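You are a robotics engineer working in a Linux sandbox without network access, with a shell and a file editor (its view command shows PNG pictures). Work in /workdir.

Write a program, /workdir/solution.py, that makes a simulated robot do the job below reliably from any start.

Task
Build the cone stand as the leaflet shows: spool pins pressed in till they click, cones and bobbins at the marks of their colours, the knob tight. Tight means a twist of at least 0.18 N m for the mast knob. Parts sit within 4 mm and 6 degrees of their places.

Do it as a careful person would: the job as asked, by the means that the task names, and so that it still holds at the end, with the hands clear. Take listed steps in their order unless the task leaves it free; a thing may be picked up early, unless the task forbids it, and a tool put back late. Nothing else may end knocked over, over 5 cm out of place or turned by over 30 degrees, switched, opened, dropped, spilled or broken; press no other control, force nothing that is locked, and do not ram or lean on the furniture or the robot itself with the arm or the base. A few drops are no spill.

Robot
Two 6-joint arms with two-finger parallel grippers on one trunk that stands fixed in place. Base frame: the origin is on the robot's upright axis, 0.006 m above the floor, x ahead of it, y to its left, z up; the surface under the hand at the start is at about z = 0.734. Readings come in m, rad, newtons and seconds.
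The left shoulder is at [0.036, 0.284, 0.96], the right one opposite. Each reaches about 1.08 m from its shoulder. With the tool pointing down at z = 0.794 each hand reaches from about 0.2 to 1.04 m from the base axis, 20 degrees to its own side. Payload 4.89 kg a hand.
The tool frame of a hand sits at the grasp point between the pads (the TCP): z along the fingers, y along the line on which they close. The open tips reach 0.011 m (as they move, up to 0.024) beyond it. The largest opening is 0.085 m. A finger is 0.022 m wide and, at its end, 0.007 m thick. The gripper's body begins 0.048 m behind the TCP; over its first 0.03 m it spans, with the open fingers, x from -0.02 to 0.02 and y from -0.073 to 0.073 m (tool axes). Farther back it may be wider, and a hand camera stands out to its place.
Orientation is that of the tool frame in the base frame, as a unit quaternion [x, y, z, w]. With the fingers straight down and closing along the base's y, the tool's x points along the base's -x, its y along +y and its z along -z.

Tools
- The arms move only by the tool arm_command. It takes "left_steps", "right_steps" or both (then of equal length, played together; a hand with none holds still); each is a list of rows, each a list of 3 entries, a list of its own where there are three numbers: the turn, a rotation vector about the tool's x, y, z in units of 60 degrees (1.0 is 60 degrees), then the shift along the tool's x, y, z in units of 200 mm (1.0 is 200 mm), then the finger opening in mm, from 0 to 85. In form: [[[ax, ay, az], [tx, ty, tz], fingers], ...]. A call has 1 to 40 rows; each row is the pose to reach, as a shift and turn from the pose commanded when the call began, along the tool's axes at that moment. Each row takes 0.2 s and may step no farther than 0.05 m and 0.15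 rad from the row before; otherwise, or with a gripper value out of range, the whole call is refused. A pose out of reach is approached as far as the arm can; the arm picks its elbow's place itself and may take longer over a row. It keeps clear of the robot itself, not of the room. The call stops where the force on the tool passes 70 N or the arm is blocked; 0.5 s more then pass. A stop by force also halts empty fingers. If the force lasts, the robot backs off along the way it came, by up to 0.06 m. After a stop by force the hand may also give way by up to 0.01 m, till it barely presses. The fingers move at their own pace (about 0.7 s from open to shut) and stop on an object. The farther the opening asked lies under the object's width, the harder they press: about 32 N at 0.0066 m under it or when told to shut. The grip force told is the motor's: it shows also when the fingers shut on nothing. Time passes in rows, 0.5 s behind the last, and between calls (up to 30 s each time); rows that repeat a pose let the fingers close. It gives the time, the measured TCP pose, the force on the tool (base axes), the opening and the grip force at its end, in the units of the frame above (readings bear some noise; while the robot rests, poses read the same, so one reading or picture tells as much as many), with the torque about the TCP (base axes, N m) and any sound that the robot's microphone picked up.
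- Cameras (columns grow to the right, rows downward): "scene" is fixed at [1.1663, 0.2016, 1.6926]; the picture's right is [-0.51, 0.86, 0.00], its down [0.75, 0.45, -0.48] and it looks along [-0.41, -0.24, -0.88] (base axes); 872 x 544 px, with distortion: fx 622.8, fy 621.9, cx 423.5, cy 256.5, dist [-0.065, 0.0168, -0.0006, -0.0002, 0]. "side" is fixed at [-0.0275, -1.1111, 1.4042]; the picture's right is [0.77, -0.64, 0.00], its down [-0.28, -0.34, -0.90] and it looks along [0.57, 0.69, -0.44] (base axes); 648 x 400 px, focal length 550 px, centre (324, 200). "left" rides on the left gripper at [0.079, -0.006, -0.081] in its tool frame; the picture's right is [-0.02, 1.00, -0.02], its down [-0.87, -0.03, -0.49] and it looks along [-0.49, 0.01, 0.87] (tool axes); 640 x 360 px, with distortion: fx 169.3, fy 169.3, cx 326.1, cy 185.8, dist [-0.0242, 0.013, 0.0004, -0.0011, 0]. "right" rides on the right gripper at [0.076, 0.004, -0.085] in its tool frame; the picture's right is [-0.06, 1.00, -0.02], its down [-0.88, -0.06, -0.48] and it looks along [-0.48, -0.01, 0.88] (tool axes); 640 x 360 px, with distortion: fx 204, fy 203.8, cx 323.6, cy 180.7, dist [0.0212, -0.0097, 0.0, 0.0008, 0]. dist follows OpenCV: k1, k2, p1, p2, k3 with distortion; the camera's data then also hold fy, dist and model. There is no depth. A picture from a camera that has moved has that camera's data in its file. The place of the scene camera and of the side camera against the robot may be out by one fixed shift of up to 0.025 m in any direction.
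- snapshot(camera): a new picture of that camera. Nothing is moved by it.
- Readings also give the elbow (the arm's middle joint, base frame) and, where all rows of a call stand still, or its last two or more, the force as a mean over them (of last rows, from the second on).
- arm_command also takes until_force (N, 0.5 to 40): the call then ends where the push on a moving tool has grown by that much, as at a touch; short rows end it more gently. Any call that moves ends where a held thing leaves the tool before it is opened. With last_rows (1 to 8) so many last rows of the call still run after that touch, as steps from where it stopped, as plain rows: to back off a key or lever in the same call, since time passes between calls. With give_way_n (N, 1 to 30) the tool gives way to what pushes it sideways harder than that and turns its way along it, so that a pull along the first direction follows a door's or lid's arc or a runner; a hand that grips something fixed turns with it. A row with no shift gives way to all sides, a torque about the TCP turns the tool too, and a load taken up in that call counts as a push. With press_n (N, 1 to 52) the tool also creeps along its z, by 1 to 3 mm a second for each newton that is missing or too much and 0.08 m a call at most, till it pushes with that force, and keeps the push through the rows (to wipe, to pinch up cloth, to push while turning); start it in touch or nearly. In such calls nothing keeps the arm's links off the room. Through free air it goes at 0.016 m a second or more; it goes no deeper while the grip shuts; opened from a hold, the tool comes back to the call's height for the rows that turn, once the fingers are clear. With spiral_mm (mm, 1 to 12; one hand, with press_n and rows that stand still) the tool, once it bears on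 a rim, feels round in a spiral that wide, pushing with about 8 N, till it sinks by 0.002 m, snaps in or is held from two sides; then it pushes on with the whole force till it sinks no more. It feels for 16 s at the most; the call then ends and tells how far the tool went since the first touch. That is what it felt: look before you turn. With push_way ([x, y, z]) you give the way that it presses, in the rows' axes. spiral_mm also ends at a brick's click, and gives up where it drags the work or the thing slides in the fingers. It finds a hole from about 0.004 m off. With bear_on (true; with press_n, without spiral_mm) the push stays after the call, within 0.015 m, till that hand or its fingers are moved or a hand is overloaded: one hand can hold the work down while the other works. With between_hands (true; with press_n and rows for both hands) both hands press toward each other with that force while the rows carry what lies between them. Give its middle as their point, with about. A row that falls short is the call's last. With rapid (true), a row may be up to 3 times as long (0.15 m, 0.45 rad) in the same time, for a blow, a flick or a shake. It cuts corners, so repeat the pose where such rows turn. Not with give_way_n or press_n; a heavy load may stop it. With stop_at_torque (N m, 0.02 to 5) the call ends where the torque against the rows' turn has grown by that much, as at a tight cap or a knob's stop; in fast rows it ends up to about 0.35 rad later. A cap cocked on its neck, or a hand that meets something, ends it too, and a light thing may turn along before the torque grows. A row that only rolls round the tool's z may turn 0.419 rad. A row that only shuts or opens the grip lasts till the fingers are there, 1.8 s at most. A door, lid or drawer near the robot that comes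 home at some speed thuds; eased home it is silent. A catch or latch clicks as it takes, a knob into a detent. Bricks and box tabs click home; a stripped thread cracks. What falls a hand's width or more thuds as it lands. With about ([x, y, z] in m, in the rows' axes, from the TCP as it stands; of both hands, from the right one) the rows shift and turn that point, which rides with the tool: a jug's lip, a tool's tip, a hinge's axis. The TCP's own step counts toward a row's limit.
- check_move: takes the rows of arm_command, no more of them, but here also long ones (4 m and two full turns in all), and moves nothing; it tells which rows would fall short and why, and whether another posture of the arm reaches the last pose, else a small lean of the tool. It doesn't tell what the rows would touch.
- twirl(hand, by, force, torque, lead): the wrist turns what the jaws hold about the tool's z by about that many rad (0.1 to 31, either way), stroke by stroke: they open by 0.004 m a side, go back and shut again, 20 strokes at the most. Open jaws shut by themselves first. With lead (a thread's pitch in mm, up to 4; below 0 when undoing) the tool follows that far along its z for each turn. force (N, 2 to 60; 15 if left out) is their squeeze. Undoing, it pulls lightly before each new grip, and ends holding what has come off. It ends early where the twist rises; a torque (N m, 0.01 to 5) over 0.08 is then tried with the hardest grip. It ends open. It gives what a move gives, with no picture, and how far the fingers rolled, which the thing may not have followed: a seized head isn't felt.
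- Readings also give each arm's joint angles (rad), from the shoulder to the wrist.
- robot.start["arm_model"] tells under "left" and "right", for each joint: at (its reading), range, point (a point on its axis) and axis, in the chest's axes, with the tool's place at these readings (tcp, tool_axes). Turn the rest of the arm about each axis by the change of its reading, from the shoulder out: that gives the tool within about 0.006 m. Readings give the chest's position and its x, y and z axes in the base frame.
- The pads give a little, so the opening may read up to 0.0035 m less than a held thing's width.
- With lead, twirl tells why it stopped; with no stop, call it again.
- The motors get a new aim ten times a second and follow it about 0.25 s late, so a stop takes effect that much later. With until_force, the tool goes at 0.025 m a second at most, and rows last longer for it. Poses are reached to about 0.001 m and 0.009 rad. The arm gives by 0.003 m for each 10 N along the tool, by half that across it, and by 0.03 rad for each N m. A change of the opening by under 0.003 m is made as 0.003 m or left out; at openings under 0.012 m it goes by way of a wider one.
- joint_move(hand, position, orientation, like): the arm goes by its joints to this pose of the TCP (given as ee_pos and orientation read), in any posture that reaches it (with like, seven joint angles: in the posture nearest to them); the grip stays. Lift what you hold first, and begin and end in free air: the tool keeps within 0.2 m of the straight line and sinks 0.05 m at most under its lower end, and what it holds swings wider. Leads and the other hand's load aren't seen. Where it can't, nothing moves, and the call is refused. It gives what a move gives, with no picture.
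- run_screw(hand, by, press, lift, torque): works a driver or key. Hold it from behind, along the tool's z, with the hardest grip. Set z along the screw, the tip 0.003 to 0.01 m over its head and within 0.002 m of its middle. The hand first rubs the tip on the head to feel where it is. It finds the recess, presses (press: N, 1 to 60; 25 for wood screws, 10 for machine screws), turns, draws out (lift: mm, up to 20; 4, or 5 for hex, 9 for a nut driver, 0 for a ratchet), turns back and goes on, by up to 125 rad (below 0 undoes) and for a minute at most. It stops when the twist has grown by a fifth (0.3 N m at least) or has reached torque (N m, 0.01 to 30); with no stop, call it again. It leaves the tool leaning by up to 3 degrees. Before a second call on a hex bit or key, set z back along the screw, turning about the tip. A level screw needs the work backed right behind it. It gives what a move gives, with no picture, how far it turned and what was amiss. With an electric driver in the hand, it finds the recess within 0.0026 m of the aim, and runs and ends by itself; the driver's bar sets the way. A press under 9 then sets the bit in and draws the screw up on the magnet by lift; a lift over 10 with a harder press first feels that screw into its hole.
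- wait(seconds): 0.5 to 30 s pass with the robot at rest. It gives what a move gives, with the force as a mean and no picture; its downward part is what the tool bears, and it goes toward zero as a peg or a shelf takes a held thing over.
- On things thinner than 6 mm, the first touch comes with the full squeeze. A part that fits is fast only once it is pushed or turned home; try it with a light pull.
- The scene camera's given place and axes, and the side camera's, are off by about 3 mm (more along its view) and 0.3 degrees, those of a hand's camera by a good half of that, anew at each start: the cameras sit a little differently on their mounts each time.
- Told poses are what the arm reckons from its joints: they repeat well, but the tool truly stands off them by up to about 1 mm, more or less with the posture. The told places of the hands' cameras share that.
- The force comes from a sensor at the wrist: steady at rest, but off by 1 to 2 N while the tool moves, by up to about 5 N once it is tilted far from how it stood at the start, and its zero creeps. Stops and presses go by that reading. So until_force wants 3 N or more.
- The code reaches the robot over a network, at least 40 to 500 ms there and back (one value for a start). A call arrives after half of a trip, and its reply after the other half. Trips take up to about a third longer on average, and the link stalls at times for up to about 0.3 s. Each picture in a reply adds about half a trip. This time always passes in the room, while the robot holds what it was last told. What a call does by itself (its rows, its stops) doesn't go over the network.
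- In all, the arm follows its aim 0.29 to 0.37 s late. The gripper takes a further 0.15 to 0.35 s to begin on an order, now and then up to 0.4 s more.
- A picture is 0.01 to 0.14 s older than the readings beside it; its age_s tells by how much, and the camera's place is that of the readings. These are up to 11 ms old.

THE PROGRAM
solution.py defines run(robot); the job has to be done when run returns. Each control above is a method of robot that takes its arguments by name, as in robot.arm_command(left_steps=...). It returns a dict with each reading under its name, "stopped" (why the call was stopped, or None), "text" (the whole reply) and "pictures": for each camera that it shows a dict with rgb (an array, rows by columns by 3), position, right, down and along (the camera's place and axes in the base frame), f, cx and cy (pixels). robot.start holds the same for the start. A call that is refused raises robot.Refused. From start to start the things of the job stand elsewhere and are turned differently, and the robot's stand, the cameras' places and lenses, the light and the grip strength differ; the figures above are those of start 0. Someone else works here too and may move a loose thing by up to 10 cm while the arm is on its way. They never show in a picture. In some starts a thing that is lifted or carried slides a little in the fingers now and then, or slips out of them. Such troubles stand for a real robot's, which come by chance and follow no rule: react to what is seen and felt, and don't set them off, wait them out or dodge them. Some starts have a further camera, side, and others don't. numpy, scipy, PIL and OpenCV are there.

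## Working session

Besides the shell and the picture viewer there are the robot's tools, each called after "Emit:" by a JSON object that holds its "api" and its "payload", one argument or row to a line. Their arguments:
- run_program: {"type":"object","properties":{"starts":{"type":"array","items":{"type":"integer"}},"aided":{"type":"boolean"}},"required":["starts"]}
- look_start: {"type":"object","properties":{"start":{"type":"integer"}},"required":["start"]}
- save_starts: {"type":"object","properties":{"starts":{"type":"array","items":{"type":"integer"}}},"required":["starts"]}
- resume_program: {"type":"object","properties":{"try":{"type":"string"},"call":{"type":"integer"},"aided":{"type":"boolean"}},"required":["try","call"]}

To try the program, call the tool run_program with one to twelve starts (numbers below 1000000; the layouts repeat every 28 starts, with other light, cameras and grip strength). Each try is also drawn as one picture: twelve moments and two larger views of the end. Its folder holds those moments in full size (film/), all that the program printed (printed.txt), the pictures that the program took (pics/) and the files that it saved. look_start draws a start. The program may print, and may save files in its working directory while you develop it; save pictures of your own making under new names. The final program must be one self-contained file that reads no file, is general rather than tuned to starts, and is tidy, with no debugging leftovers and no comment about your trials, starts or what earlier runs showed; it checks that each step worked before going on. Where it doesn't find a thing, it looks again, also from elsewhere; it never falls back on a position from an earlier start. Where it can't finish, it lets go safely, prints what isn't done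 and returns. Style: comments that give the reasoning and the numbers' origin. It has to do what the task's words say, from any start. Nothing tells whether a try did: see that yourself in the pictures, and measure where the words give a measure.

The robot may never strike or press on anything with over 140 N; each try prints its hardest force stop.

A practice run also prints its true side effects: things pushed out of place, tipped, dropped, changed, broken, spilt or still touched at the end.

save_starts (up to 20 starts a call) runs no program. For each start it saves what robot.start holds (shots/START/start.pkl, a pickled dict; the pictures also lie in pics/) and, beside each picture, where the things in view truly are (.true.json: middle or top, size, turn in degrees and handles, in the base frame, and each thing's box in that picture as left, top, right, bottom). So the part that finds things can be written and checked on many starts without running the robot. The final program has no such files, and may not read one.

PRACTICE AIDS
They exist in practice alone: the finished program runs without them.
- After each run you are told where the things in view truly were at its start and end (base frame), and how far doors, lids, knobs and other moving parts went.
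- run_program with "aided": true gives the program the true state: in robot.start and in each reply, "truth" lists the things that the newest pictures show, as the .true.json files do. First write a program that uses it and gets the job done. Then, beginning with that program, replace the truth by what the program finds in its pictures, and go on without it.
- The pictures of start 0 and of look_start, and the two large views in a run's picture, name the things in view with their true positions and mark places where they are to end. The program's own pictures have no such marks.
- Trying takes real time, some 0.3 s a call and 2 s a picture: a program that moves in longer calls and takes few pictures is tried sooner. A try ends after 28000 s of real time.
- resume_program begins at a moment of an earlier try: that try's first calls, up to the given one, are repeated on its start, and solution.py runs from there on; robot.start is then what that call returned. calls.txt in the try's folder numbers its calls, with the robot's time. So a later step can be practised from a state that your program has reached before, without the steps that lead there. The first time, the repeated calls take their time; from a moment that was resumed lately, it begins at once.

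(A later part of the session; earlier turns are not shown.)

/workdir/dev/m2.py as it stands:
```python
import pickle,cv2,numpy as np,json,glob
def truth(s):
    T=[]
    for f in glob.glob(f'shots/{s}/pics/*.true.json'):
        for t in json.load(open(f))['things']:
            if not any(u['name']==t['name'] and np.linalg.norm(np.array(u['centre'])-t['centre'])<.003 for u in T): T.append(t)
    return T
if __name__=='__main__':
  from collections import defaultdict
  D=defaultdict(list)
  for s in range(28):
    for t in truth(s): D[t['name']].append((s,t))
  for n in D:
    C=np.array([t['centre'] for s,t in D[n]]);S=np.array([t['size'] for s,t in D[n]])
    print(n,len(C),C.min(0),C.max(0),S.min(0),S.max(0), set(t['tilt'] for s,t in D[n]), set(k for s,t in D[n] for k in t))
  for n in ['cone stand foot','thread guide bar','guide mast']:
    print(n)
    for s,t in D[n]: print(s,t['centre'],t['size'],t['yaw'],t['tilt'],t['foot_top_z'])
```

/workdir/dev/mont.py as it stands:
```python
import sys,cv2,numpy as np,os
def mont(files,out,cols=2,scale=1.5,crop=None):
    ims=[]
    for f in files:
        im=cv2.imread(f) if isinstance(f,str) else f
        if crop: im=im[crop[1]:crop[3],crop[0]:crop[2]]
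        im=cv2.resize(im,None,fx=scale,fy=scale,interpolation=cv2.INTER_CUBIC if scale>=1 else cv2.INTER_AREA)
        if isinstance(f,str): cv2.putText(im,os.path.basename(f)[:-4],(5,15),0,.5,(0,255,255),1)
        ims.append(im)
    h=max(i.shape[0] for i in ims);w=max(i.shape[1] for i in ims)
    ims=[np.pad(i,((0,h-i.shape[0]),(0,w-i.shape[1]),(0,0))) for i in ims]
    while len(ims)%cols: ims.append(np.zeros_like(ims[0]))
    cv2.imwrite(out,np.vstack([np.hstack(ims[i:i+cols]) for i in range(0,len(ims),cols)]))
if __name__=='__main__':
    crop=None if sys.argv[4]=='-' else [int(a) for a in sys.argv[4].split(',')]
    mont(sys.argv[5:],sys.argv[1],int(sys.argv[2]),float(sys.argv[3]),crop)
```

View /workdir/v/a.png

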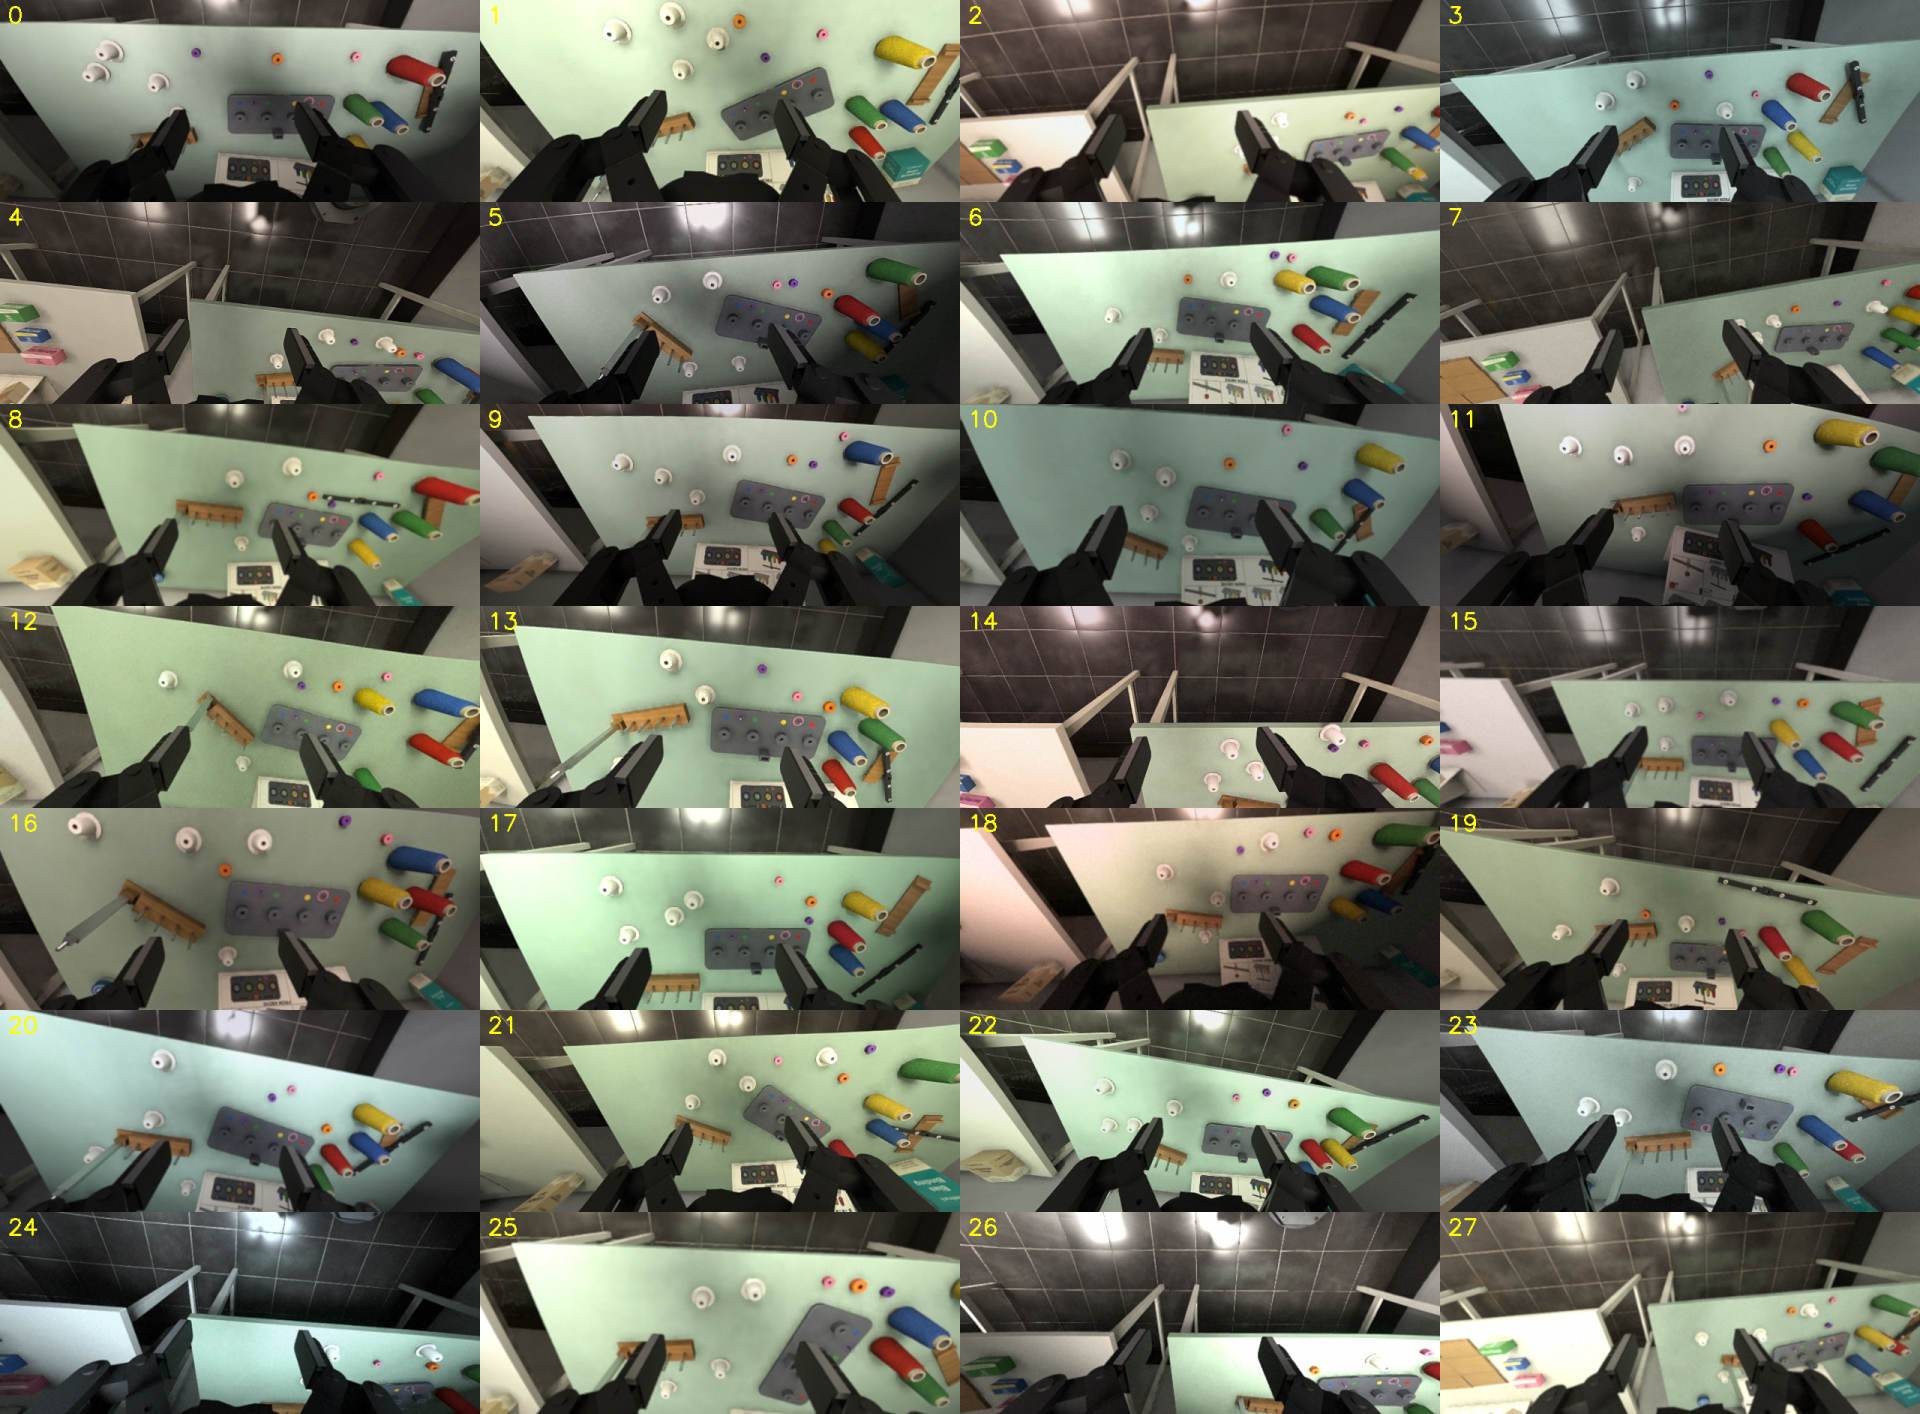

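```bash
cd /workdir; python3 - <<'E'
import sys; sys.path.insert(0,'dev')
from m2 import truth
for s in (13,16):
  for t in truth(s): print(t['name'],t['centre'],t['size'],t['yaw'],t['foot_top_z'])
import pickle,numpy as np
from scipy.spatial.transform import Rotation as Rot
A=[]
for s in range(28):
    d=pickle.load(open(f'shots/{s}/start.pkl','rb'))
    for h in('left','right'):
        R=Rot.from_quat(d[h+'_orientation']).inv();p=d['pictures'][h]
        A.append(np.r_[R.apply(p['position']-d[h+'_ee_pos']),R.apply(p['along']),R.apply(p['right'])])
A=np.array(A);print(A.min(0).round(3),A.max(0).round(3))
E
cat > dev/base.py <<'E'
import numpy as np, pickle
from scipy.spatial.transform import Rotation as Rot

def down(yaw, lean=0.0):
    return Rot.from_euler('z', yaw) * Rot.from_quat([0, 1, 0, 0]) * Rot.from_euler('y', -lean)

class Arm:
    def __init__(s, robot, side):
        s.r = robot; s.side = side
        s.p = np.array(robot.start[side + '_ee_pos']); s.R = Rot.from_quat(robot.start[side + '_orientation']); s.g = 85
    def go(s, p=None, R=None, g=None, step=0.04, hold=0, v=False, **kw):
        p = s.p if p is None else np.array(p, float); R = s.R if R is None else R; g = s.g if g is None else g
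        d = s.R.inv().apply(p - s.p); rv = (s.R.inv() * R).as_rotvec()
        n = int(max(1, np.ceil(np.linalg.norm(d) / step), np.ceil(np.linalg.norm(rv) / 0.14)))
        rows = [[list(rv * (i + 1) / n / (np.pi / 3)), list(d * (i + 1) / n / 0.2), g] for i in range(n)]
        rows += [rows[-1]] * hold
        o = s.r.arm_command(**{s.side + '_steps': rows}, **kw)
        s.p, s.R, s.g = p, R, g
        s.o = o; s.m = np.array(o[s.side + '_ee_pos'])
        print(s.side, 'cmd', p.round(4), 'err', ((s.m - p) * 1000).round(1), (Rot.from_quat(o[s.side + '_orientation']) * R.inv()).as_rotvec().round(3), o['stopped'], o['time_s'], 'F', o[s.side+'_force'], o[s.side+'_torque'], 'w', o[s.side+'_gripper_width'], o[s.side+'_grasp_force'])
        ex = {k: x for k, x in o.items() if not k.startswith(('left', 'right', 'chest')) and k not in ('stopped', 'text', 'time_s', 'truth', 'pictures')}
        if ex: print('   ', ex)
        if v: print(o['text'])
        if o['stopped'] or kw or np.linalg.norm(s.m - p) > 0.004: s.p = s.m
        return o
E
cat dev/base.py > solution.py; cat >> solution.py <<'E'
def run(robot):
    L = Arm(robot, 'left'); A = Arm(robot, 'right')
    T = robot.start['truth']
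    def T_(n): return [np.array(t['centre']) for t in T if t['name'] == n]
    pics = []
    def snap(c, tag):
        o = robot.snapshot(camera=c); a = L if c == 'left' or (c=='scene' and tag[0]=='h') else A
        pics.append((tag, o['pictures'][c], {k: v for k, v in a.o.items() if k != 'truth'})); return o
    z0 = 0.749
    F = T_('cone stand foot')[0]
    L.go([0.55, 0.45, 1.05], down(0))
    A.go([F[0], F[1], 1.0], down(0))
    for yaw, lean, h, dx in ((0, 0, .10, 0.03), (0, -.4, .09, 0.03), (0, .5, .07, 0), (1.5, 0, .12, 0.04), (2.6, 0, .12, 0.03), (0,0,.12,0), (-1.5, 0, .12, 0.04), (-2.5, 0, .12, 0.03), (0,0,.2,0)):
        A.go([F[0] + dx*np.cos(yaw), F[1]+dx*np.sin(yaw), z0 + h], down(yaw, lean)); snap('right', 'foot')
    A.go([F[0] + 0.055, F[1], z0 + 0.07], down(0, -0.2)); snap('right', 'foot')
    A.go([F[0] - 0.03, F[1] - 0.08, z0 + 0.06], down(0, 0.0)); snap('right', 'foot')
    A.go([F[0] - 0.06, F[1] - 0.08, z0 + 0.05], down(0, 0.6)); snap('right', 'foot')
    A.go([F[0] - 0.06, F[1] - 0.08, z0 + 0.26], down(0, 0.0))
    M = T_('guide mast')[0]; ya = np.radians(53 - 90)
    for yaw, lean, h in ((ya, 0, .24), (ya, 0, .2), (ya, .7, .2), (ya+1.57, .7, .2), (ya + 0.8, .3, .2), (ya, 0, .26)):
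        A.go([M[0], M[1], z0 + h], down(yaw, lean)); snap('right', 'mast')
    P = np.mean(T_('spool pin'), 0)
    u = np.array([np.cos(ya), np.sin(ya), 0])
    A.go(np.r_[P[:2], z0 + .26] + 0.08 * u, down(ya, -0.3)); snap('right', 'rack')
    A.go(np.r_[P[:2], z0 + .26] - 0.06 * u, down(ya, 0.3))
    A.go(np.r_[P[:2], z0 + .11] - 0.06 * u, down(ya, 0.0)); snap('right', 'rack')
    A.go(np.r_[P[:2], z0 + .07] - 0.05 * u, down(ya, 0.5)); snap('right', 'rack')
    A.go(np.r_[P[:2], z0 + .26] - 0.06 * u, down(ya, 0.3))
    for H in T_('cone holder') + T_('wound bobbin'):
        if H[0] < 0.7 and H[1]>-.4 and H[1]<0.1:
            A.go([H[0], H[1], z0 + .2], down(0))
            A.go([H[0], H[1], z0 + .05], down(0, -.2)); snap('right', 'small')
            A.go([H[0], H[1], z0 + .03], down(0, .7)); snap('right', 'small')
            A.go([H[0], H[1], z0 + .2], down(0))
    A.go([0.5, -0.4, 1.1], down(0))
    C = min(T_('thread cone'), key=lambda c: c[0])
    L.go([C[0], C[1], z0 + .2], down(0))
    L.go([C[0], C[1], z0 + .14], down(0)); snap('left', 'cone')
    L.go([C[0] - .07, C[1], z0 + .14], down(0, .5)); snap('left', 'cone')
    L.go([C[0] - .07, C[1], z0 + .07], down(0, 1.0)); snap('left', 'cone')
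    L.go([C[0] - .07, C[1], z0 + .2], down(0, 0))
    B = T_('thread guide bar')[0]
    L.go([B[0], B[1], z0 + .2], down(0, 0)); snap('left', 'bar')
    L.go([B[0], B[1], z0 + .05], down(0.1, 0)); snap('left', 'bar')
    L.go([B[0], B[1], z0 + .07], down(1.67, 0)); snap('left', 'bar')
    L.go([B[0], B[1], z0 + .07], down(0, 0))
    L.go([B[0], B[1], z0 + .07], down(-1.47, -.4)); snap('left', 'bar')
    L.go([B[0], B[1], z0 + .04], down(-1.47, .5)); snap('left', 'bar')
    L.go([B[0], B[1], z0 + .3], down(0, 0))
    L.go([0.55, 0.45, 1.05], down(0))
    S = robot.start['pictures']['scene']
    c = S['position'] + 0.62 * S['along']
    print(c)
    A.go([0.7, -0.35, 1.2], down(0))
    z = S['right'] * (1 if S['right'][0] > 0 else -1)
    L = A
    for x in (-S['along'], -S['down']):
        R = Rot.from_matrix(np.c_[x, np.cross(z, x), z])
        for g in (85, 50, 25, 0):
            A.go(c + 0.1 * z, R, g, hold=5); snap('scene', 'hand')
    pickle.dump(pics, open('pics.pkl', 'wb'))
E
```

```text
cone stand foot [0.815, -0.145, 0.755] [0.333, 0.156, 0.047] -89.0 [0.731, 0.779]
cone holder [0.708, -0.334, 0.75] [0.056, 0.053, 0.038] 12.0 [0.731, 0.769]
thread cone [0.912, 0.09, 0.785] [0.06, 0.057, 0.107] -164.0 [0.731, 0.839]
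cone holder [0.983, -0.601, 0.75] [0.056, 0.053, 0.038] 35.0 [0.731, 0.769]
thread cone [0.668, 0.068, 0.785] [0.06, 0.057, 0.107] -91.0 [0.731, 0.839]
cone holder [0.623, -0.425, 0.75] [0.056, 0.053, 0.038] 149.0 [0.731, 0.769]
thread cone [0.752, 0.151, 0.785] [0.06, 0.057, 0.107] -85.0 [0.731, 0.839]
cone holder [0.898, -0.496, 0.75] [0.056, 0.053, 0.038] 54.0 [0.731, 0.769]
thread cone [0.805, 0.074, 0.785] [0.06, 0.057, 0.107] 107.0 [0.731, 0.839]
wound bobbin [0.683, -0.082, 0.738] [0.023, 0.021, 0.013] 56.0 [0.731, 0.744]
wound bobbin [0.618, -0.19, 0.738] [0.023, 0.021, 0.013] 154.0 [0.731, 0.744]
guide mast [0.818, -0.575, 0.839] [0.019, 0.011, 0.204] 106.0 [0.737, 0.94]
thread guide bar [0.934, 0.291, 0.747] [0.29, 0.021, 0.013] -149.0 [0.729, 0.765]
spool pin [0.769, -0.402, 0.777] [0.009, 0.009, 0.081] -161.0 [0.737, 0.817]
spool pin [0.781, -0.444, 0.777] [0.009, 0.009, 0.081] 29.0 [0.737, 0.817]
spool pin [0.793, -0.485, 0.777] [0.009, 0.009, 0.081] 91.0 [0.737, 0.817]
cone stand foot [0.816, -0.085, 0.772] [0.325, 0.152, 0.046] -96.0 [0.749, 0.795]
cone holder [0.604, -0.53, 0.768] [0.054, 0.052, 0.037] 126.0 [0.749, 0.786]
thread cone [0.776, 0.271, 0.802] [0.059, 0.056, 0.105] -94.0 [0.749, 0.854]
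cone holder [0.638, -0.169, 0.768] [0.054, 0.052, 0.037] -28.0 [0.749, 0.786]
thread cone [0.75, 0.131, 0.802] [0.059, 0.056, 0.105] 127.0 [0.749, 0.854]
cone holder [0.951, -0.243, 0.768] [0.054, 0.052, 0.037] 171.0 [0.749, 0.786]
thread cone [0.873, 0.243, 0.802] [0.059, 0.056, 0.105] -112.0 [0.749, 0.854]
cone holder [0.634, -0.325, 0.768] [0.054, 0.052, 0.037] 29.0 [0.749, 0.786]
thread cone [0.67, 0.188, 0.802] [0.059, 0.056, 0.105] -172.0 [0.749, 0.854]
wound bobbin [0.627, 0.136, 0.756] [0.022, 0.021, 0.013] -173.0 [0.749, 0.762]
wound bobbin [0.591, 0.019, 0.756] [0.022, 0.021, 0.013] -114.0 [0.749, 0.762]
guide mast [0.753, -0.473, 0.854] [0.019, 0.01, 0.198] 53.0 [0.755, 0.953]
thread guide bar [0.913, 0.432, 0.756] [0.283, 0.021, 0.013] -173.0 [0.749, 0.762]
spool pin [0.859, -0.333, 0.794] [0.008, 0.008, 0.079] 64.0 [0.755, 0.833]
spool pin [0.833, -0.367, 0.794] [0.008, 0.008, 0.079] 106.0 [0.755, 0.833]
spool pin [0.808, -0.4, 0.794] [0.008, 0.008, 0.079] -90.0 [0.755, 0.833]
[ 0.072 -0.005 -0.088 -0.501 -0.071  0.863 -0.114  0.992 -0.102] [ 0.085  0.006 -0.08  -0.351  0.072  0.934  0.108  1.     0.096]
```

Emit:
{"api": "run_program", "payload": {
  "starts": [16],
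  "aided": true
}}

```text
start 16: the program ran to its end; ended at 165 s after 104 calls; force stops 0; side effects: none; picture: runs/004_start16/film.png
truly, at the start (base frame, m): cone stand foot middle [0.816, -0.085, 0.772], turned -96.0 degrees; cone holder middle [0.604, -0.53, 0.768], turned 126.0 degrees; thread cone middle [0.776, 0.271, 0.802], turned -94.0 degrees; cone holder middle [0.638, -0.169, 0.768], turned -28.0 degrees; thread cone middle [0.75, 0.131, 0.802], turned 127.0 degrees; cone holder middle [0.951, -0.243, 0.768], turned 171.0 degrees; thread cone middle [0.873, 0.243, 0.802], turned -112.0 degrees; cone holder middle [0.634, -0.325, 0.768], turned 29.0 degrees; thread cone middle [0.67, 0.188, 0.802], turned -172.0 degrees; wound bobbin middle [0.627, 0.136, 0.756], turned -173.0 degrees; wound bobbin middle [0.591, 0.019, 0.756], turned -114.0 degrees; guide mast middle [0.753, -0.473, 0.854], turned 53.0 degrees; thread guide bar middle [0.913, 0.432, 0.756], turned -173.0 degrees; spool pin middle [0.859, -0.333, 0.794], turned 64.0 degrees; spool pin middle [0.833, -0.367, 0.794], turned 106.0 degrees; spool pin middle [0.808, -0.4, 0.794], turned -90.0 degrees
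truly, at the end (base frame, m): cone stand foot middle [0.816, -0.085, 0.772], turned -96.0 degrees; cone holder middle [0.604, -0.53, 0.768], turned 126.0 degrees; thread cone middle [0.776, 0.271, 0.802], turned -94.0 degrees; cone holder middle [0.638, -0.169, 0.768], turned -28.0 degrees; thread cone middle [0.75, 0.131, 0.802], turned 127.0 degrees; cone holder middle [0.951, -0.243, 0.768], turned 171.0 degrees; thread cone middle [0.873, 0.243, 0.802], turned -112.0 degrees; cone holder middle [0.634, -0.325, 0.768], turned 29.0 degrees; thread cone middle [0.617, 0.219, 0.802], turned -174.0 degrees; wound bobbin middle [0.627, 0.136, 0.756], turned -173.0 degrees; wound bobbin middle [0.591, 0.019, 0.756], turned -114.0 degrees; guide mast middle [0.753, -0.473, 0.854], turned 53.0 degrees; thread guide bar middle [0.913, 0.432, 0.756], turned -173.0 degrees; spool pin middle [0.859, -0.333, 0.794], turned 64.0 degrees; spool pin middle [0.833, -0.367, 0.794], turned 106.0 degrees; spool pin middle [0.808, -0.4, 0.794], turned -90.0 degrees
  0.188 0.949] err [0.2 0.2 0.2] [ 0.004 -0.002  0.002] None 113.5 F [-1.1, 0.4, -0.4] [-0.09, -0.16, -0.02] w 0.0853 0.0
left cmd [0.913 0.432 0.949] err [-0.2  1.  -0.5] [0.004 0.    0.002] None 116.4 F [0.0, -0.2, -0.6] [0.03, -0.04, -0.01] w 0.0853 0.0
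left cmd [0.913 0.432 0.799] err [0.2 0.1 0.5] [ 0.    -0.006  0.002] None 118.3 F [-0.9, -0.8, 0.2] [0.09, -0.14, -0.03] w 0.0853 0.1
left cmd [0.913 0.432 0.819] err [0.4 0.3 0.5] [ 0.004 -0.001 -0.   ] None 121.8 F [-0.9, 0.3, -1.2] [-0.05, -0.15, -0.03] w 0.0853 0.0
left cmd [0.913 0.432 0.819] err [0.4 0.3 0.3] [ 0.004  0.    -0.004] None 125.4 F [-0.8, -0.3, -0.8] [0.06, -0.1, -0.04] w 0.0853 0.1
left cmd [0.913 0.432 0.819] err [ 0.3 -0.1  0.3] [0.002 0.003 0.001] None 128.4 F [0.0, -0.1, -0.3] [0.02, 0.02, -0.02] w 0.0853 0.1
left cmd [0.913 0.432 0.789] err [0.6 0.8 0.1] [ 0.002  0.002 -0.001] None 131.1 F [-0.8, 0.6, -0.3] [-0.12, -0.14, 0.04] w 0.0853 0.0
left cmd [0.913 0.432 1.049] err [0.3 0.2 0.6] [0.    0.    0.002] None 134.4 F [-1.2, 0.4, -0.7] [-0.05, -0.18, -0.02] w 0.0853 0.0
left cmd [0.55 0.45 1.05] err [0.  0.4 0.1] [-0.002 -0.002 -0.002] None 137.2 F [-0.8, 0.0, -0.5] [0.03, -0.12, 0.0] w 0.0853 0.1
[ 0.877332 -0.288188  1.267724]
right cmd [ 0.7  -0.35  1.2 ] err [-17.5  -0.4  28.6] [ 0.002 -0.138  0.002] None 139.4 F [0.4, 0.9, -0.3] [-0.15, 0.05, -0.03] w 0.0853 0.1
right cmd [ 0.9604 -0.2326  1.2677] err [-7.6 -0.  38.1] [-0.    -0.138 -0.003] None 145.9 F [3.7, 0.0, 0.4] [-0.11, 0.05, 0.31] w 0.0853 0.0
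right cmd [ 0.9604 -0.2326  1.2677] err [ 5.2 -0.2  1.5] [-0.    -0.139 -0.   ] None 148.2 F [3.8, -0.8, 0.1] [-0.08, 0.02, 0.43] w 0.0504 0.0
right cmd [ 0.9604 -0.2326  1.2677] err [-0.   0.2 -1. ] [-0.    -0.139 -0.   ] None 150.5 F [3.9, 0.0, -0.4] [-0.02, -0.06, 0.31] w 0.0252 0.1
right cmd [ 0.9604 -0.2326  1.2677] err [-0.   0.2 -1. ] [-0.    -0.138 -0.003] None 153.5 F [4.0, -0.2, -0.3] [-0.04, -0.05, 0.36] w 0.0 16.3
right cmd [ 0.9604 -0.2326  1.2677] err [ 0.5 -0.2 -1.3] [0.825 0.42  0.061] None 155.6 F [3.9, -0.5, -0.1] [-0.06, -0.01, 0.39] w 0.0853 0.0
right cmd [ 0.9604 -0.2326  1.2677] err [ 0.2  0.1 -0.9] [0.826 0.419 0.063] None 158.3 F [3.8, -0.5, 0.3] [-0.09, 0.03, 0.39] w 0.0504 0.1
right cmd [ 0.9604 -0.2326  1.2677] err [ 0.2  0.1 -0.9] [0.825 0.42  0.061] None 161.2 F [3.8, -0.3, 0.0] [-0.06, -0.01, 0.35] w 0.0252 0.0
right cmd [ 0.9604 -0.2326  1.2677] err [ 0.2  0.1 -0.9] [0.825 0.42  0.061] None 164.2 F [4.2, -0.3, 0.1] [-0.08, 0.0, 0.39] w 0.0 16.4
```

```bash
cd /workdir; grep -v None runs/004_start16/printed.txt | cut -c1-250; sed -n 22,40p runs/004_start16/printed.txt | cut -c1-110; python3 - <<'E'
import sys; sys.path.insert(0,'dev')
from mont import mont
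import pickle,cv2
P=pickle.load(open('runs/004_start16/pics.pkl','rb'))
print([(i,p[0]) for i,p in enumerate(P)])
ims=[]
for i,(t,p,o) in enumerate(P):
    if t in('mast','rack','small','cone','bar'):
        im=p['rgb'][:,60:580,::-1].copy(); cv2.putText(im,str(i),(10,30),0,1,(0,255,255),2); ims.append(im)
mont(ims,'v/a.png',4,0.92)
mont([p['rgb'][:,:,::-1].copy() for t,p,o in P if t=='hand'][::3],'v/b.png',2,1)
E
```

```text
[ 0.877332 -0.288188  1.267724]
right cmd [ 0.8972 -0.4148  1.009 ] err [-1.7  0.6 21.4] [ 0.001 -0.14  -0.003] None 61.0 F [-0.2, -0.2, 1.0] 
right cmd [ 0.7854 -0.3306  1.009 ] err [  4.6  -0.1 -15.6] [ 0.002 -0.136 -0.001] None 64.2 F [0.5, 0.1, 0.4]
right cmd [ 0.7854 -0.3306  0.859 ] err [19.   0.2  1. ] [ 0.001 -0.135 -0.003] None 66.0 F [0.0, 0.6, -0.6] [
right cmd [ 0.7934 -0.3366  0.819 ] err [ 5.2 -0.  -1.4] [ 0.003 -0.136 -0.001] None 67.9 F [0.8, 0.3, -0.3] [
right cmd [ 0.7854 -0.3306  1.009 ] err [-25.9  -0.3  -3.2] [-0.001 -0.138  0.001] None 70.0 F [1.5, 0.0, -0.2
right cmd [ 0.638 -0.169  0.949] err [  8.8   0.4 -16.9] [-0.002 -0.138 -0.004] None 72.1 F [0.1, 0.0, 0.0] [0
right cmd [ 0.638 -0.169  0.799] err [18.   0.2  1.7] [ 0.   -0.14  0.  ] None 74.6 F [0.1, 1.0, -0.3] [-0.15,
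right cmd [ 0.638 -0.169  0.779] err [ 3.1 -0.2 -2. ] [-0.001 -0.136 -0.004] None 77.1 F [1.5, -0.1, -0.4] [0.
right cmd [ 0.638 -0.169  0.949] err [-19.9   0.4  -5.1] [ 0.    -0.138  0.   ] None 80.1 F [0.1, 0.4, -0.3] [
right cmd [ 0.634 -0.325  0.949] err [-1.  -1.   2.2] [ 0.004 -0.138  0.   ] None 81.7 F [0.6, 0.3, -0.2] [-0.
right cmd [ 0.634 -0.325  0.799] err [19.  -0.5  4.3] [ 0.006 -0.14  -0.001] None 84.2 F [-0.4, 0.7, -0.3] [-0
right cmd [ 0.634 -0.325  0.779] err [ 2.9 -0.2 -1.9] [ 0.001 -0.134  0.003] None 86.8 F [1.9, -0.3, -0.3] [0.
right cmd [ 0.634 -0.325  0.949] err [-19.8  -0.4  -3.7] [ 0.    -0.136  0.002] None 89.1 F [0.6, 0.1, 0.5] [-
right cmd [0.591 0.019 0.949] err [-0.5  0.1 -3.4] [-0.002 -0.134  0.002] None 91.8 F [0.9, 0.5, -0.4] [-0.07,
right cmd [0.591 0.019 0.799] err [20.5  0.2 -1.4] [-0.002 -0.14   0.002] None 93.4 F [0.4, 0.6, -0.4] [-0.09,
right cmd [0.591 0.019 0.779] err [ 3.2  0.3 -2.7] [-0.001 -0.132  0.002] None 96.0 F [2.1, -0.8, 0.4] [0.07, 
right cmd [0.591 0.019 0.949] err [-24.5  -0.9  -2.6] [ 0.002 -0.14   0.002] None 98.2 F [0.2, 0.1, 0.0] [-0.0
right cmd [ 0.5 -0.4  1.1] err [-20.    0.2 -10.9] [ 0.006 -0.14   0.002] None 101.4 F [1.1, 0.5, -0.4] [-0.08
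left cmd [0.67  0.188 0.949] err [0.3 1.7 0.9] [0. 0. 0.] None 104.7 F [-0.9, 0.1, -0.2] [-0.04, -0.14, -0.02]
[(0, 'foot'), (1, 'foot'), (2, 'foot'), (3, 'foot'), (4, 'foot'), (5, 'foot'), (6, 'foot'), (7, 'foot'), (8, 'foot'), (9, 'foot'), (10, 'foot'), (11, 'foot'), (12, 'mast'), (13, 'mast'), (14, 'mast'), (15, 'mast'), (16, 'mast'), (17, 'mast'), (18, 'rack'), (19, 'rack'), (20, 'rack'), (21, 'small'), (22, 'small'), (23, 'small'), (24, 'small'), (25, 'small'), (26, 'small'), (27, 'cone'), (28, 'cone'), (29, 'cone'), (30, 'bar'), (31, 'bar'), (32, 'bar'), (33, 'bar'), (34, 'bar'), (35, 'hand'), (36, 'hand'), (37, 'hand'), (38, 'hand'), (39, 'hand'), (40, 'hand'), (41, 'hand'), (42, 'hand')]
```

View /workdir/v/a.png

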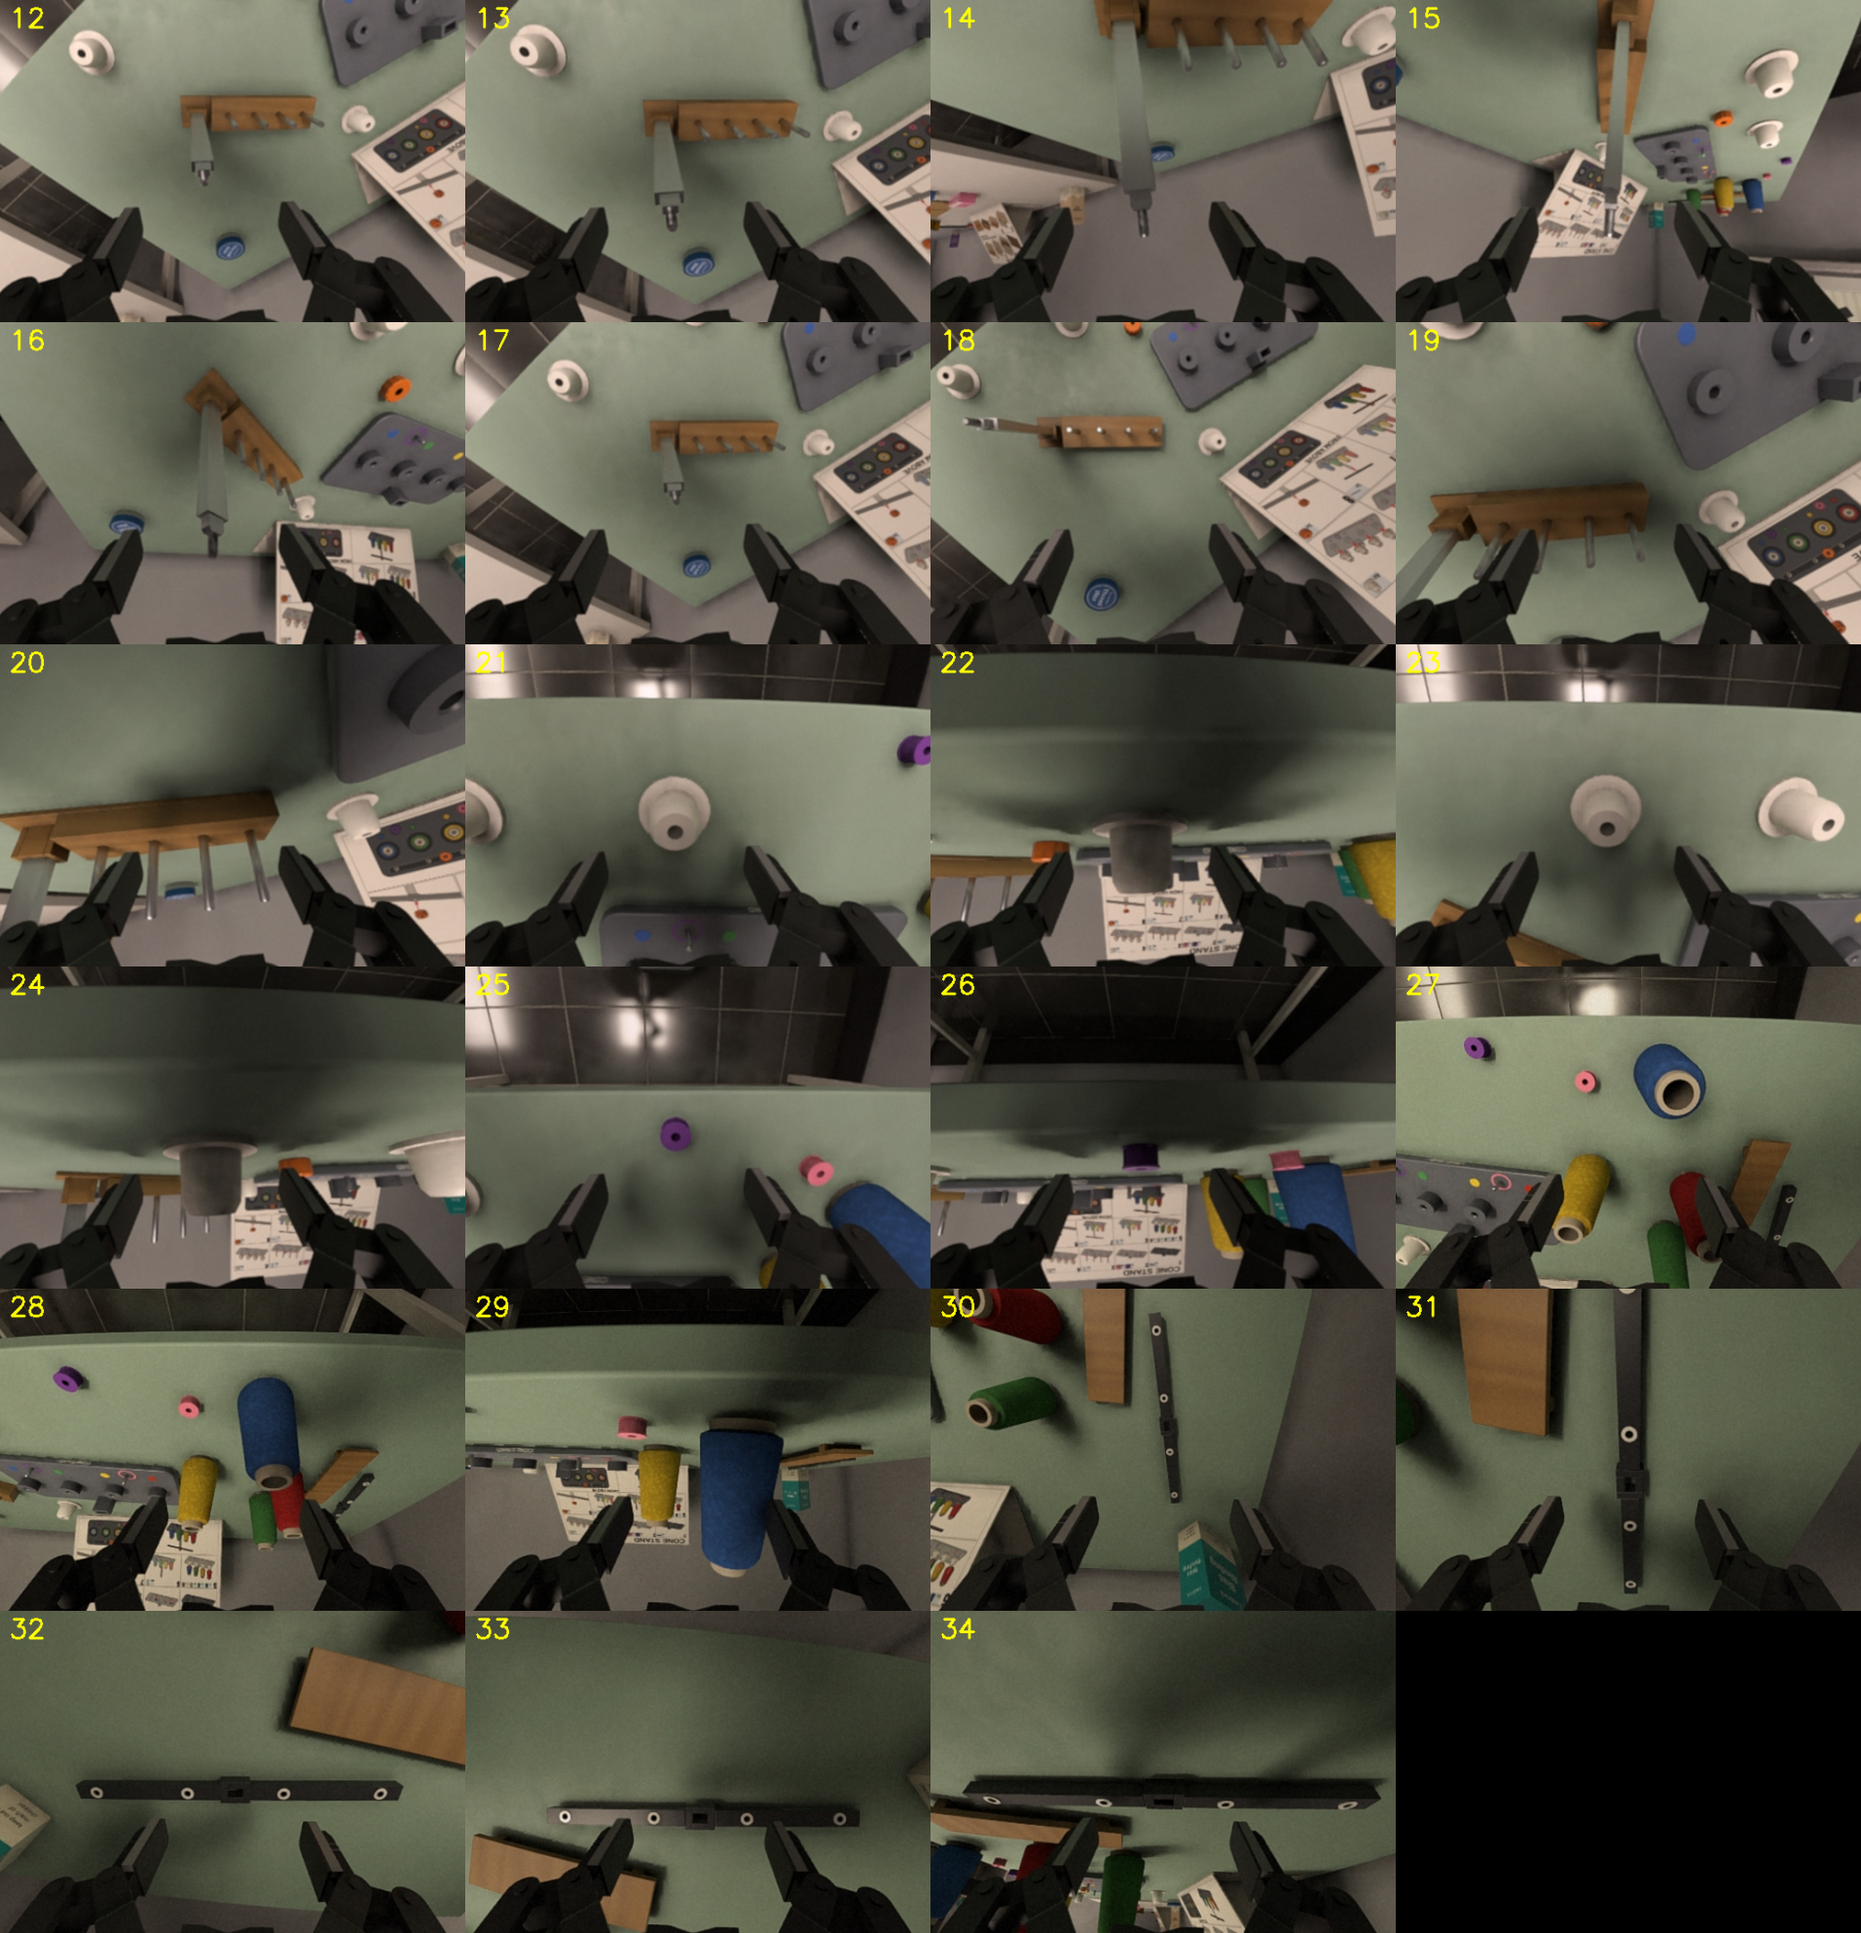

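View /workdir/v/b.png

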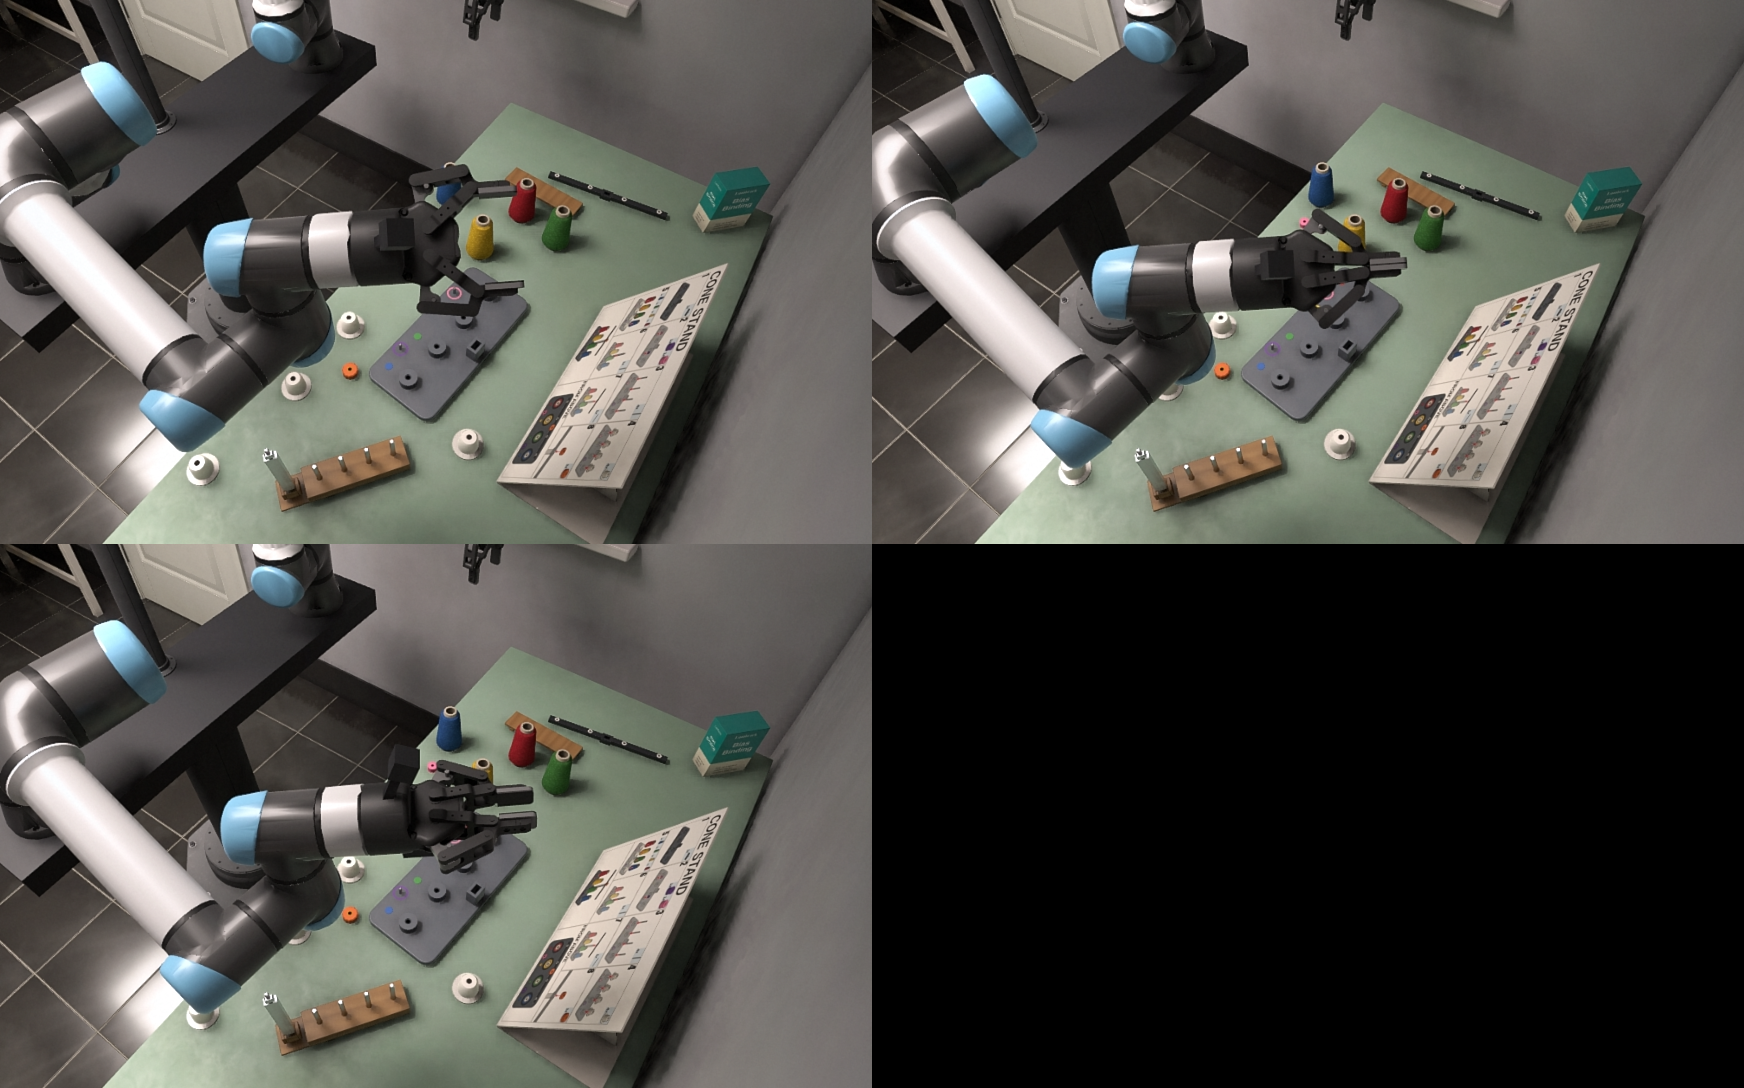

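```bash
cd /workdir; cat > dev/vis.py <<'E'
import numpy as np, cv2, pickle
from scipy.spatial.transform import Rotation as Rot
class View:
    def __init__(s, p, cal=np.zeros(6)):
        s.p = p; s.rgb = p['rgb'].astype(np.float32)
        s.pos0 = np.array(p['position'], float); s.R0 = np.array([p['right'], p['down'], p['along']], float)
        s.R0 = Rot.from_matrix(s.R0).as_matrix()
        s.f = np.array([p['f'], p.get('fy', p['f'])]); s.c = np.array([p['cx'], p['cy']]); s.d = np.array(p.get('dist', np.zeros(5)))
        s.set(cal)
    def set(s, cal, sh=0):
        s.pos = s.pos0 + cal[:3] @ s.R0 + sh; s.R = Rot.from_rotvec(cal[3:6]).as_matrix() @ s.R0
        s.fs = 1 + (cal[6] if len(cal) > 6 else 0)
    def proj(s, P):
        q = (P - s.pos) @ s.R.T; z = np.maximum(q[..., 2], 1e-3)
        x, y = q[..., 0] / z, q[..., 1] / z; r = np.minimum(x * x + y * y, 6); k1, k2, p1, p2, k3 = s.d
        m = 1 + r * (k1 + r * (k2 + r * k3))
        return np.stack([x * m + 2 * p1 * x * y + p2 * (r + 2 * x * x), y * m + p1 * (r + 2 * y * y) + 2 * p2 * x * y], -1) * s.f * s.fs + s.c - 0.5
    def ray(s, uv):
        K = np.array([[s.f[0], 0, s.c[0] - .5], [0, s.f[1], s.c[1] - .5], [0, 0, 1]])
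        q = cv2.undistortPoints(np.array(uv, float).reshape(-1, 1, 2), K, s.d)[:, 0]
        return np.c_[q, np.ones(len(q))] @ s.R
    def at(s, uv, im=None):
        uv = uv.astype(np.float32)
        return cv2.remap(s.rgb if im is None else im, uv[..., 0], uv[..., 1], cv2.INTER_CUBIC)
def plane(v, o, a, b, ra, rb, res, gain=1.0, grid=10):
    A, B = np.meshgrid(np.arange(ra[0], ra[1], res), np.arange(rb[1], rb[0], -res))
    im = v.at(v.proj(o + A[..., None] * a + B[..., None] * b))
    im = np.clip(im * gain, 0, 255).astype(np.uint8)[:, :, ::-1].copy(); ov = im.copy()
    for x in range(int(np.ceil(ra[0] / grid)) * grid, int(ra[1]), grid):
        u = int(round((x - ra[0]) / res)); cv2.line(ov, (u, 0), (u, 9999), (255, 255, 0), 1)
        cv2.putText(im, str(x), (u + 1, 10), 0, .35, (0, 255, 255), 1); cv2.putText(ov, str(x), (u + 1, 10), 0, .35, (0, 255, 255), 1)
    for y in range(int(np.ceil(rb[0] / grid)) * grid, int(rb[1]), grid):
        u = int(round((rb[1] - y) / res)); cv2.line(ov, (0, u), (9999, u), (255, 255, 0), 1)
        cv2.putText(im, str(y), (0, u - 1), 0, .35, (0, 255, 255), 1); cv2.putText(ov, str(y), (0, u - 1), 0, .35, (0, 255, 255), 1)
    return cv2.addWeighted(im, .8, ov, .2, 0)
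def Rz(a): return Rot.from_euler('z', a).as_matrix()
E
python3 - <<'E'
import sys; sys.path.insert(0,'dev')
from vis import *; from mont import mont
P=pickle.load(open('runs/004_start16/pics.pkl','rb')); V=[View(p[1]) for p in P]
s=0.325/310; R=Rz(np.radians(-96))*s
a=plane(V[2],np.array([.816,-.085,.749+14*s]),R[:,0],R[:,1],(-165,165),(-80,80),0.25,1.5)
R=Rz(np.radians(53))*s; o=np.array([.753,-.473,.749])
b=plane(V[20],o,R[:,0],R[:,2],(-40,210),(-10,90),0.25,1.5)
c=plane(V[14],o,R[:,0],R[:,2],(-20,20),(160,200),0.1,1.5,5)
d=plane(V[15],o,R[:,1],R[:,2],(-20,20),(160,200),0.1,1.5,5)
e=plane(V[13],o+[0,0,25*s],R[:,0],R[:,1],(-40,210),(-35,35),0.25,1.5)
W=1800
pad=lambda i:np.pad(i,((0,0),(0,W-i.shape[1]),(0,0)))
cv2.imwrite('v/a.png',np.vstack([pad(a),np.hstack([b,c,d]),pad(e)]))
E
```

```text
(no output)
```

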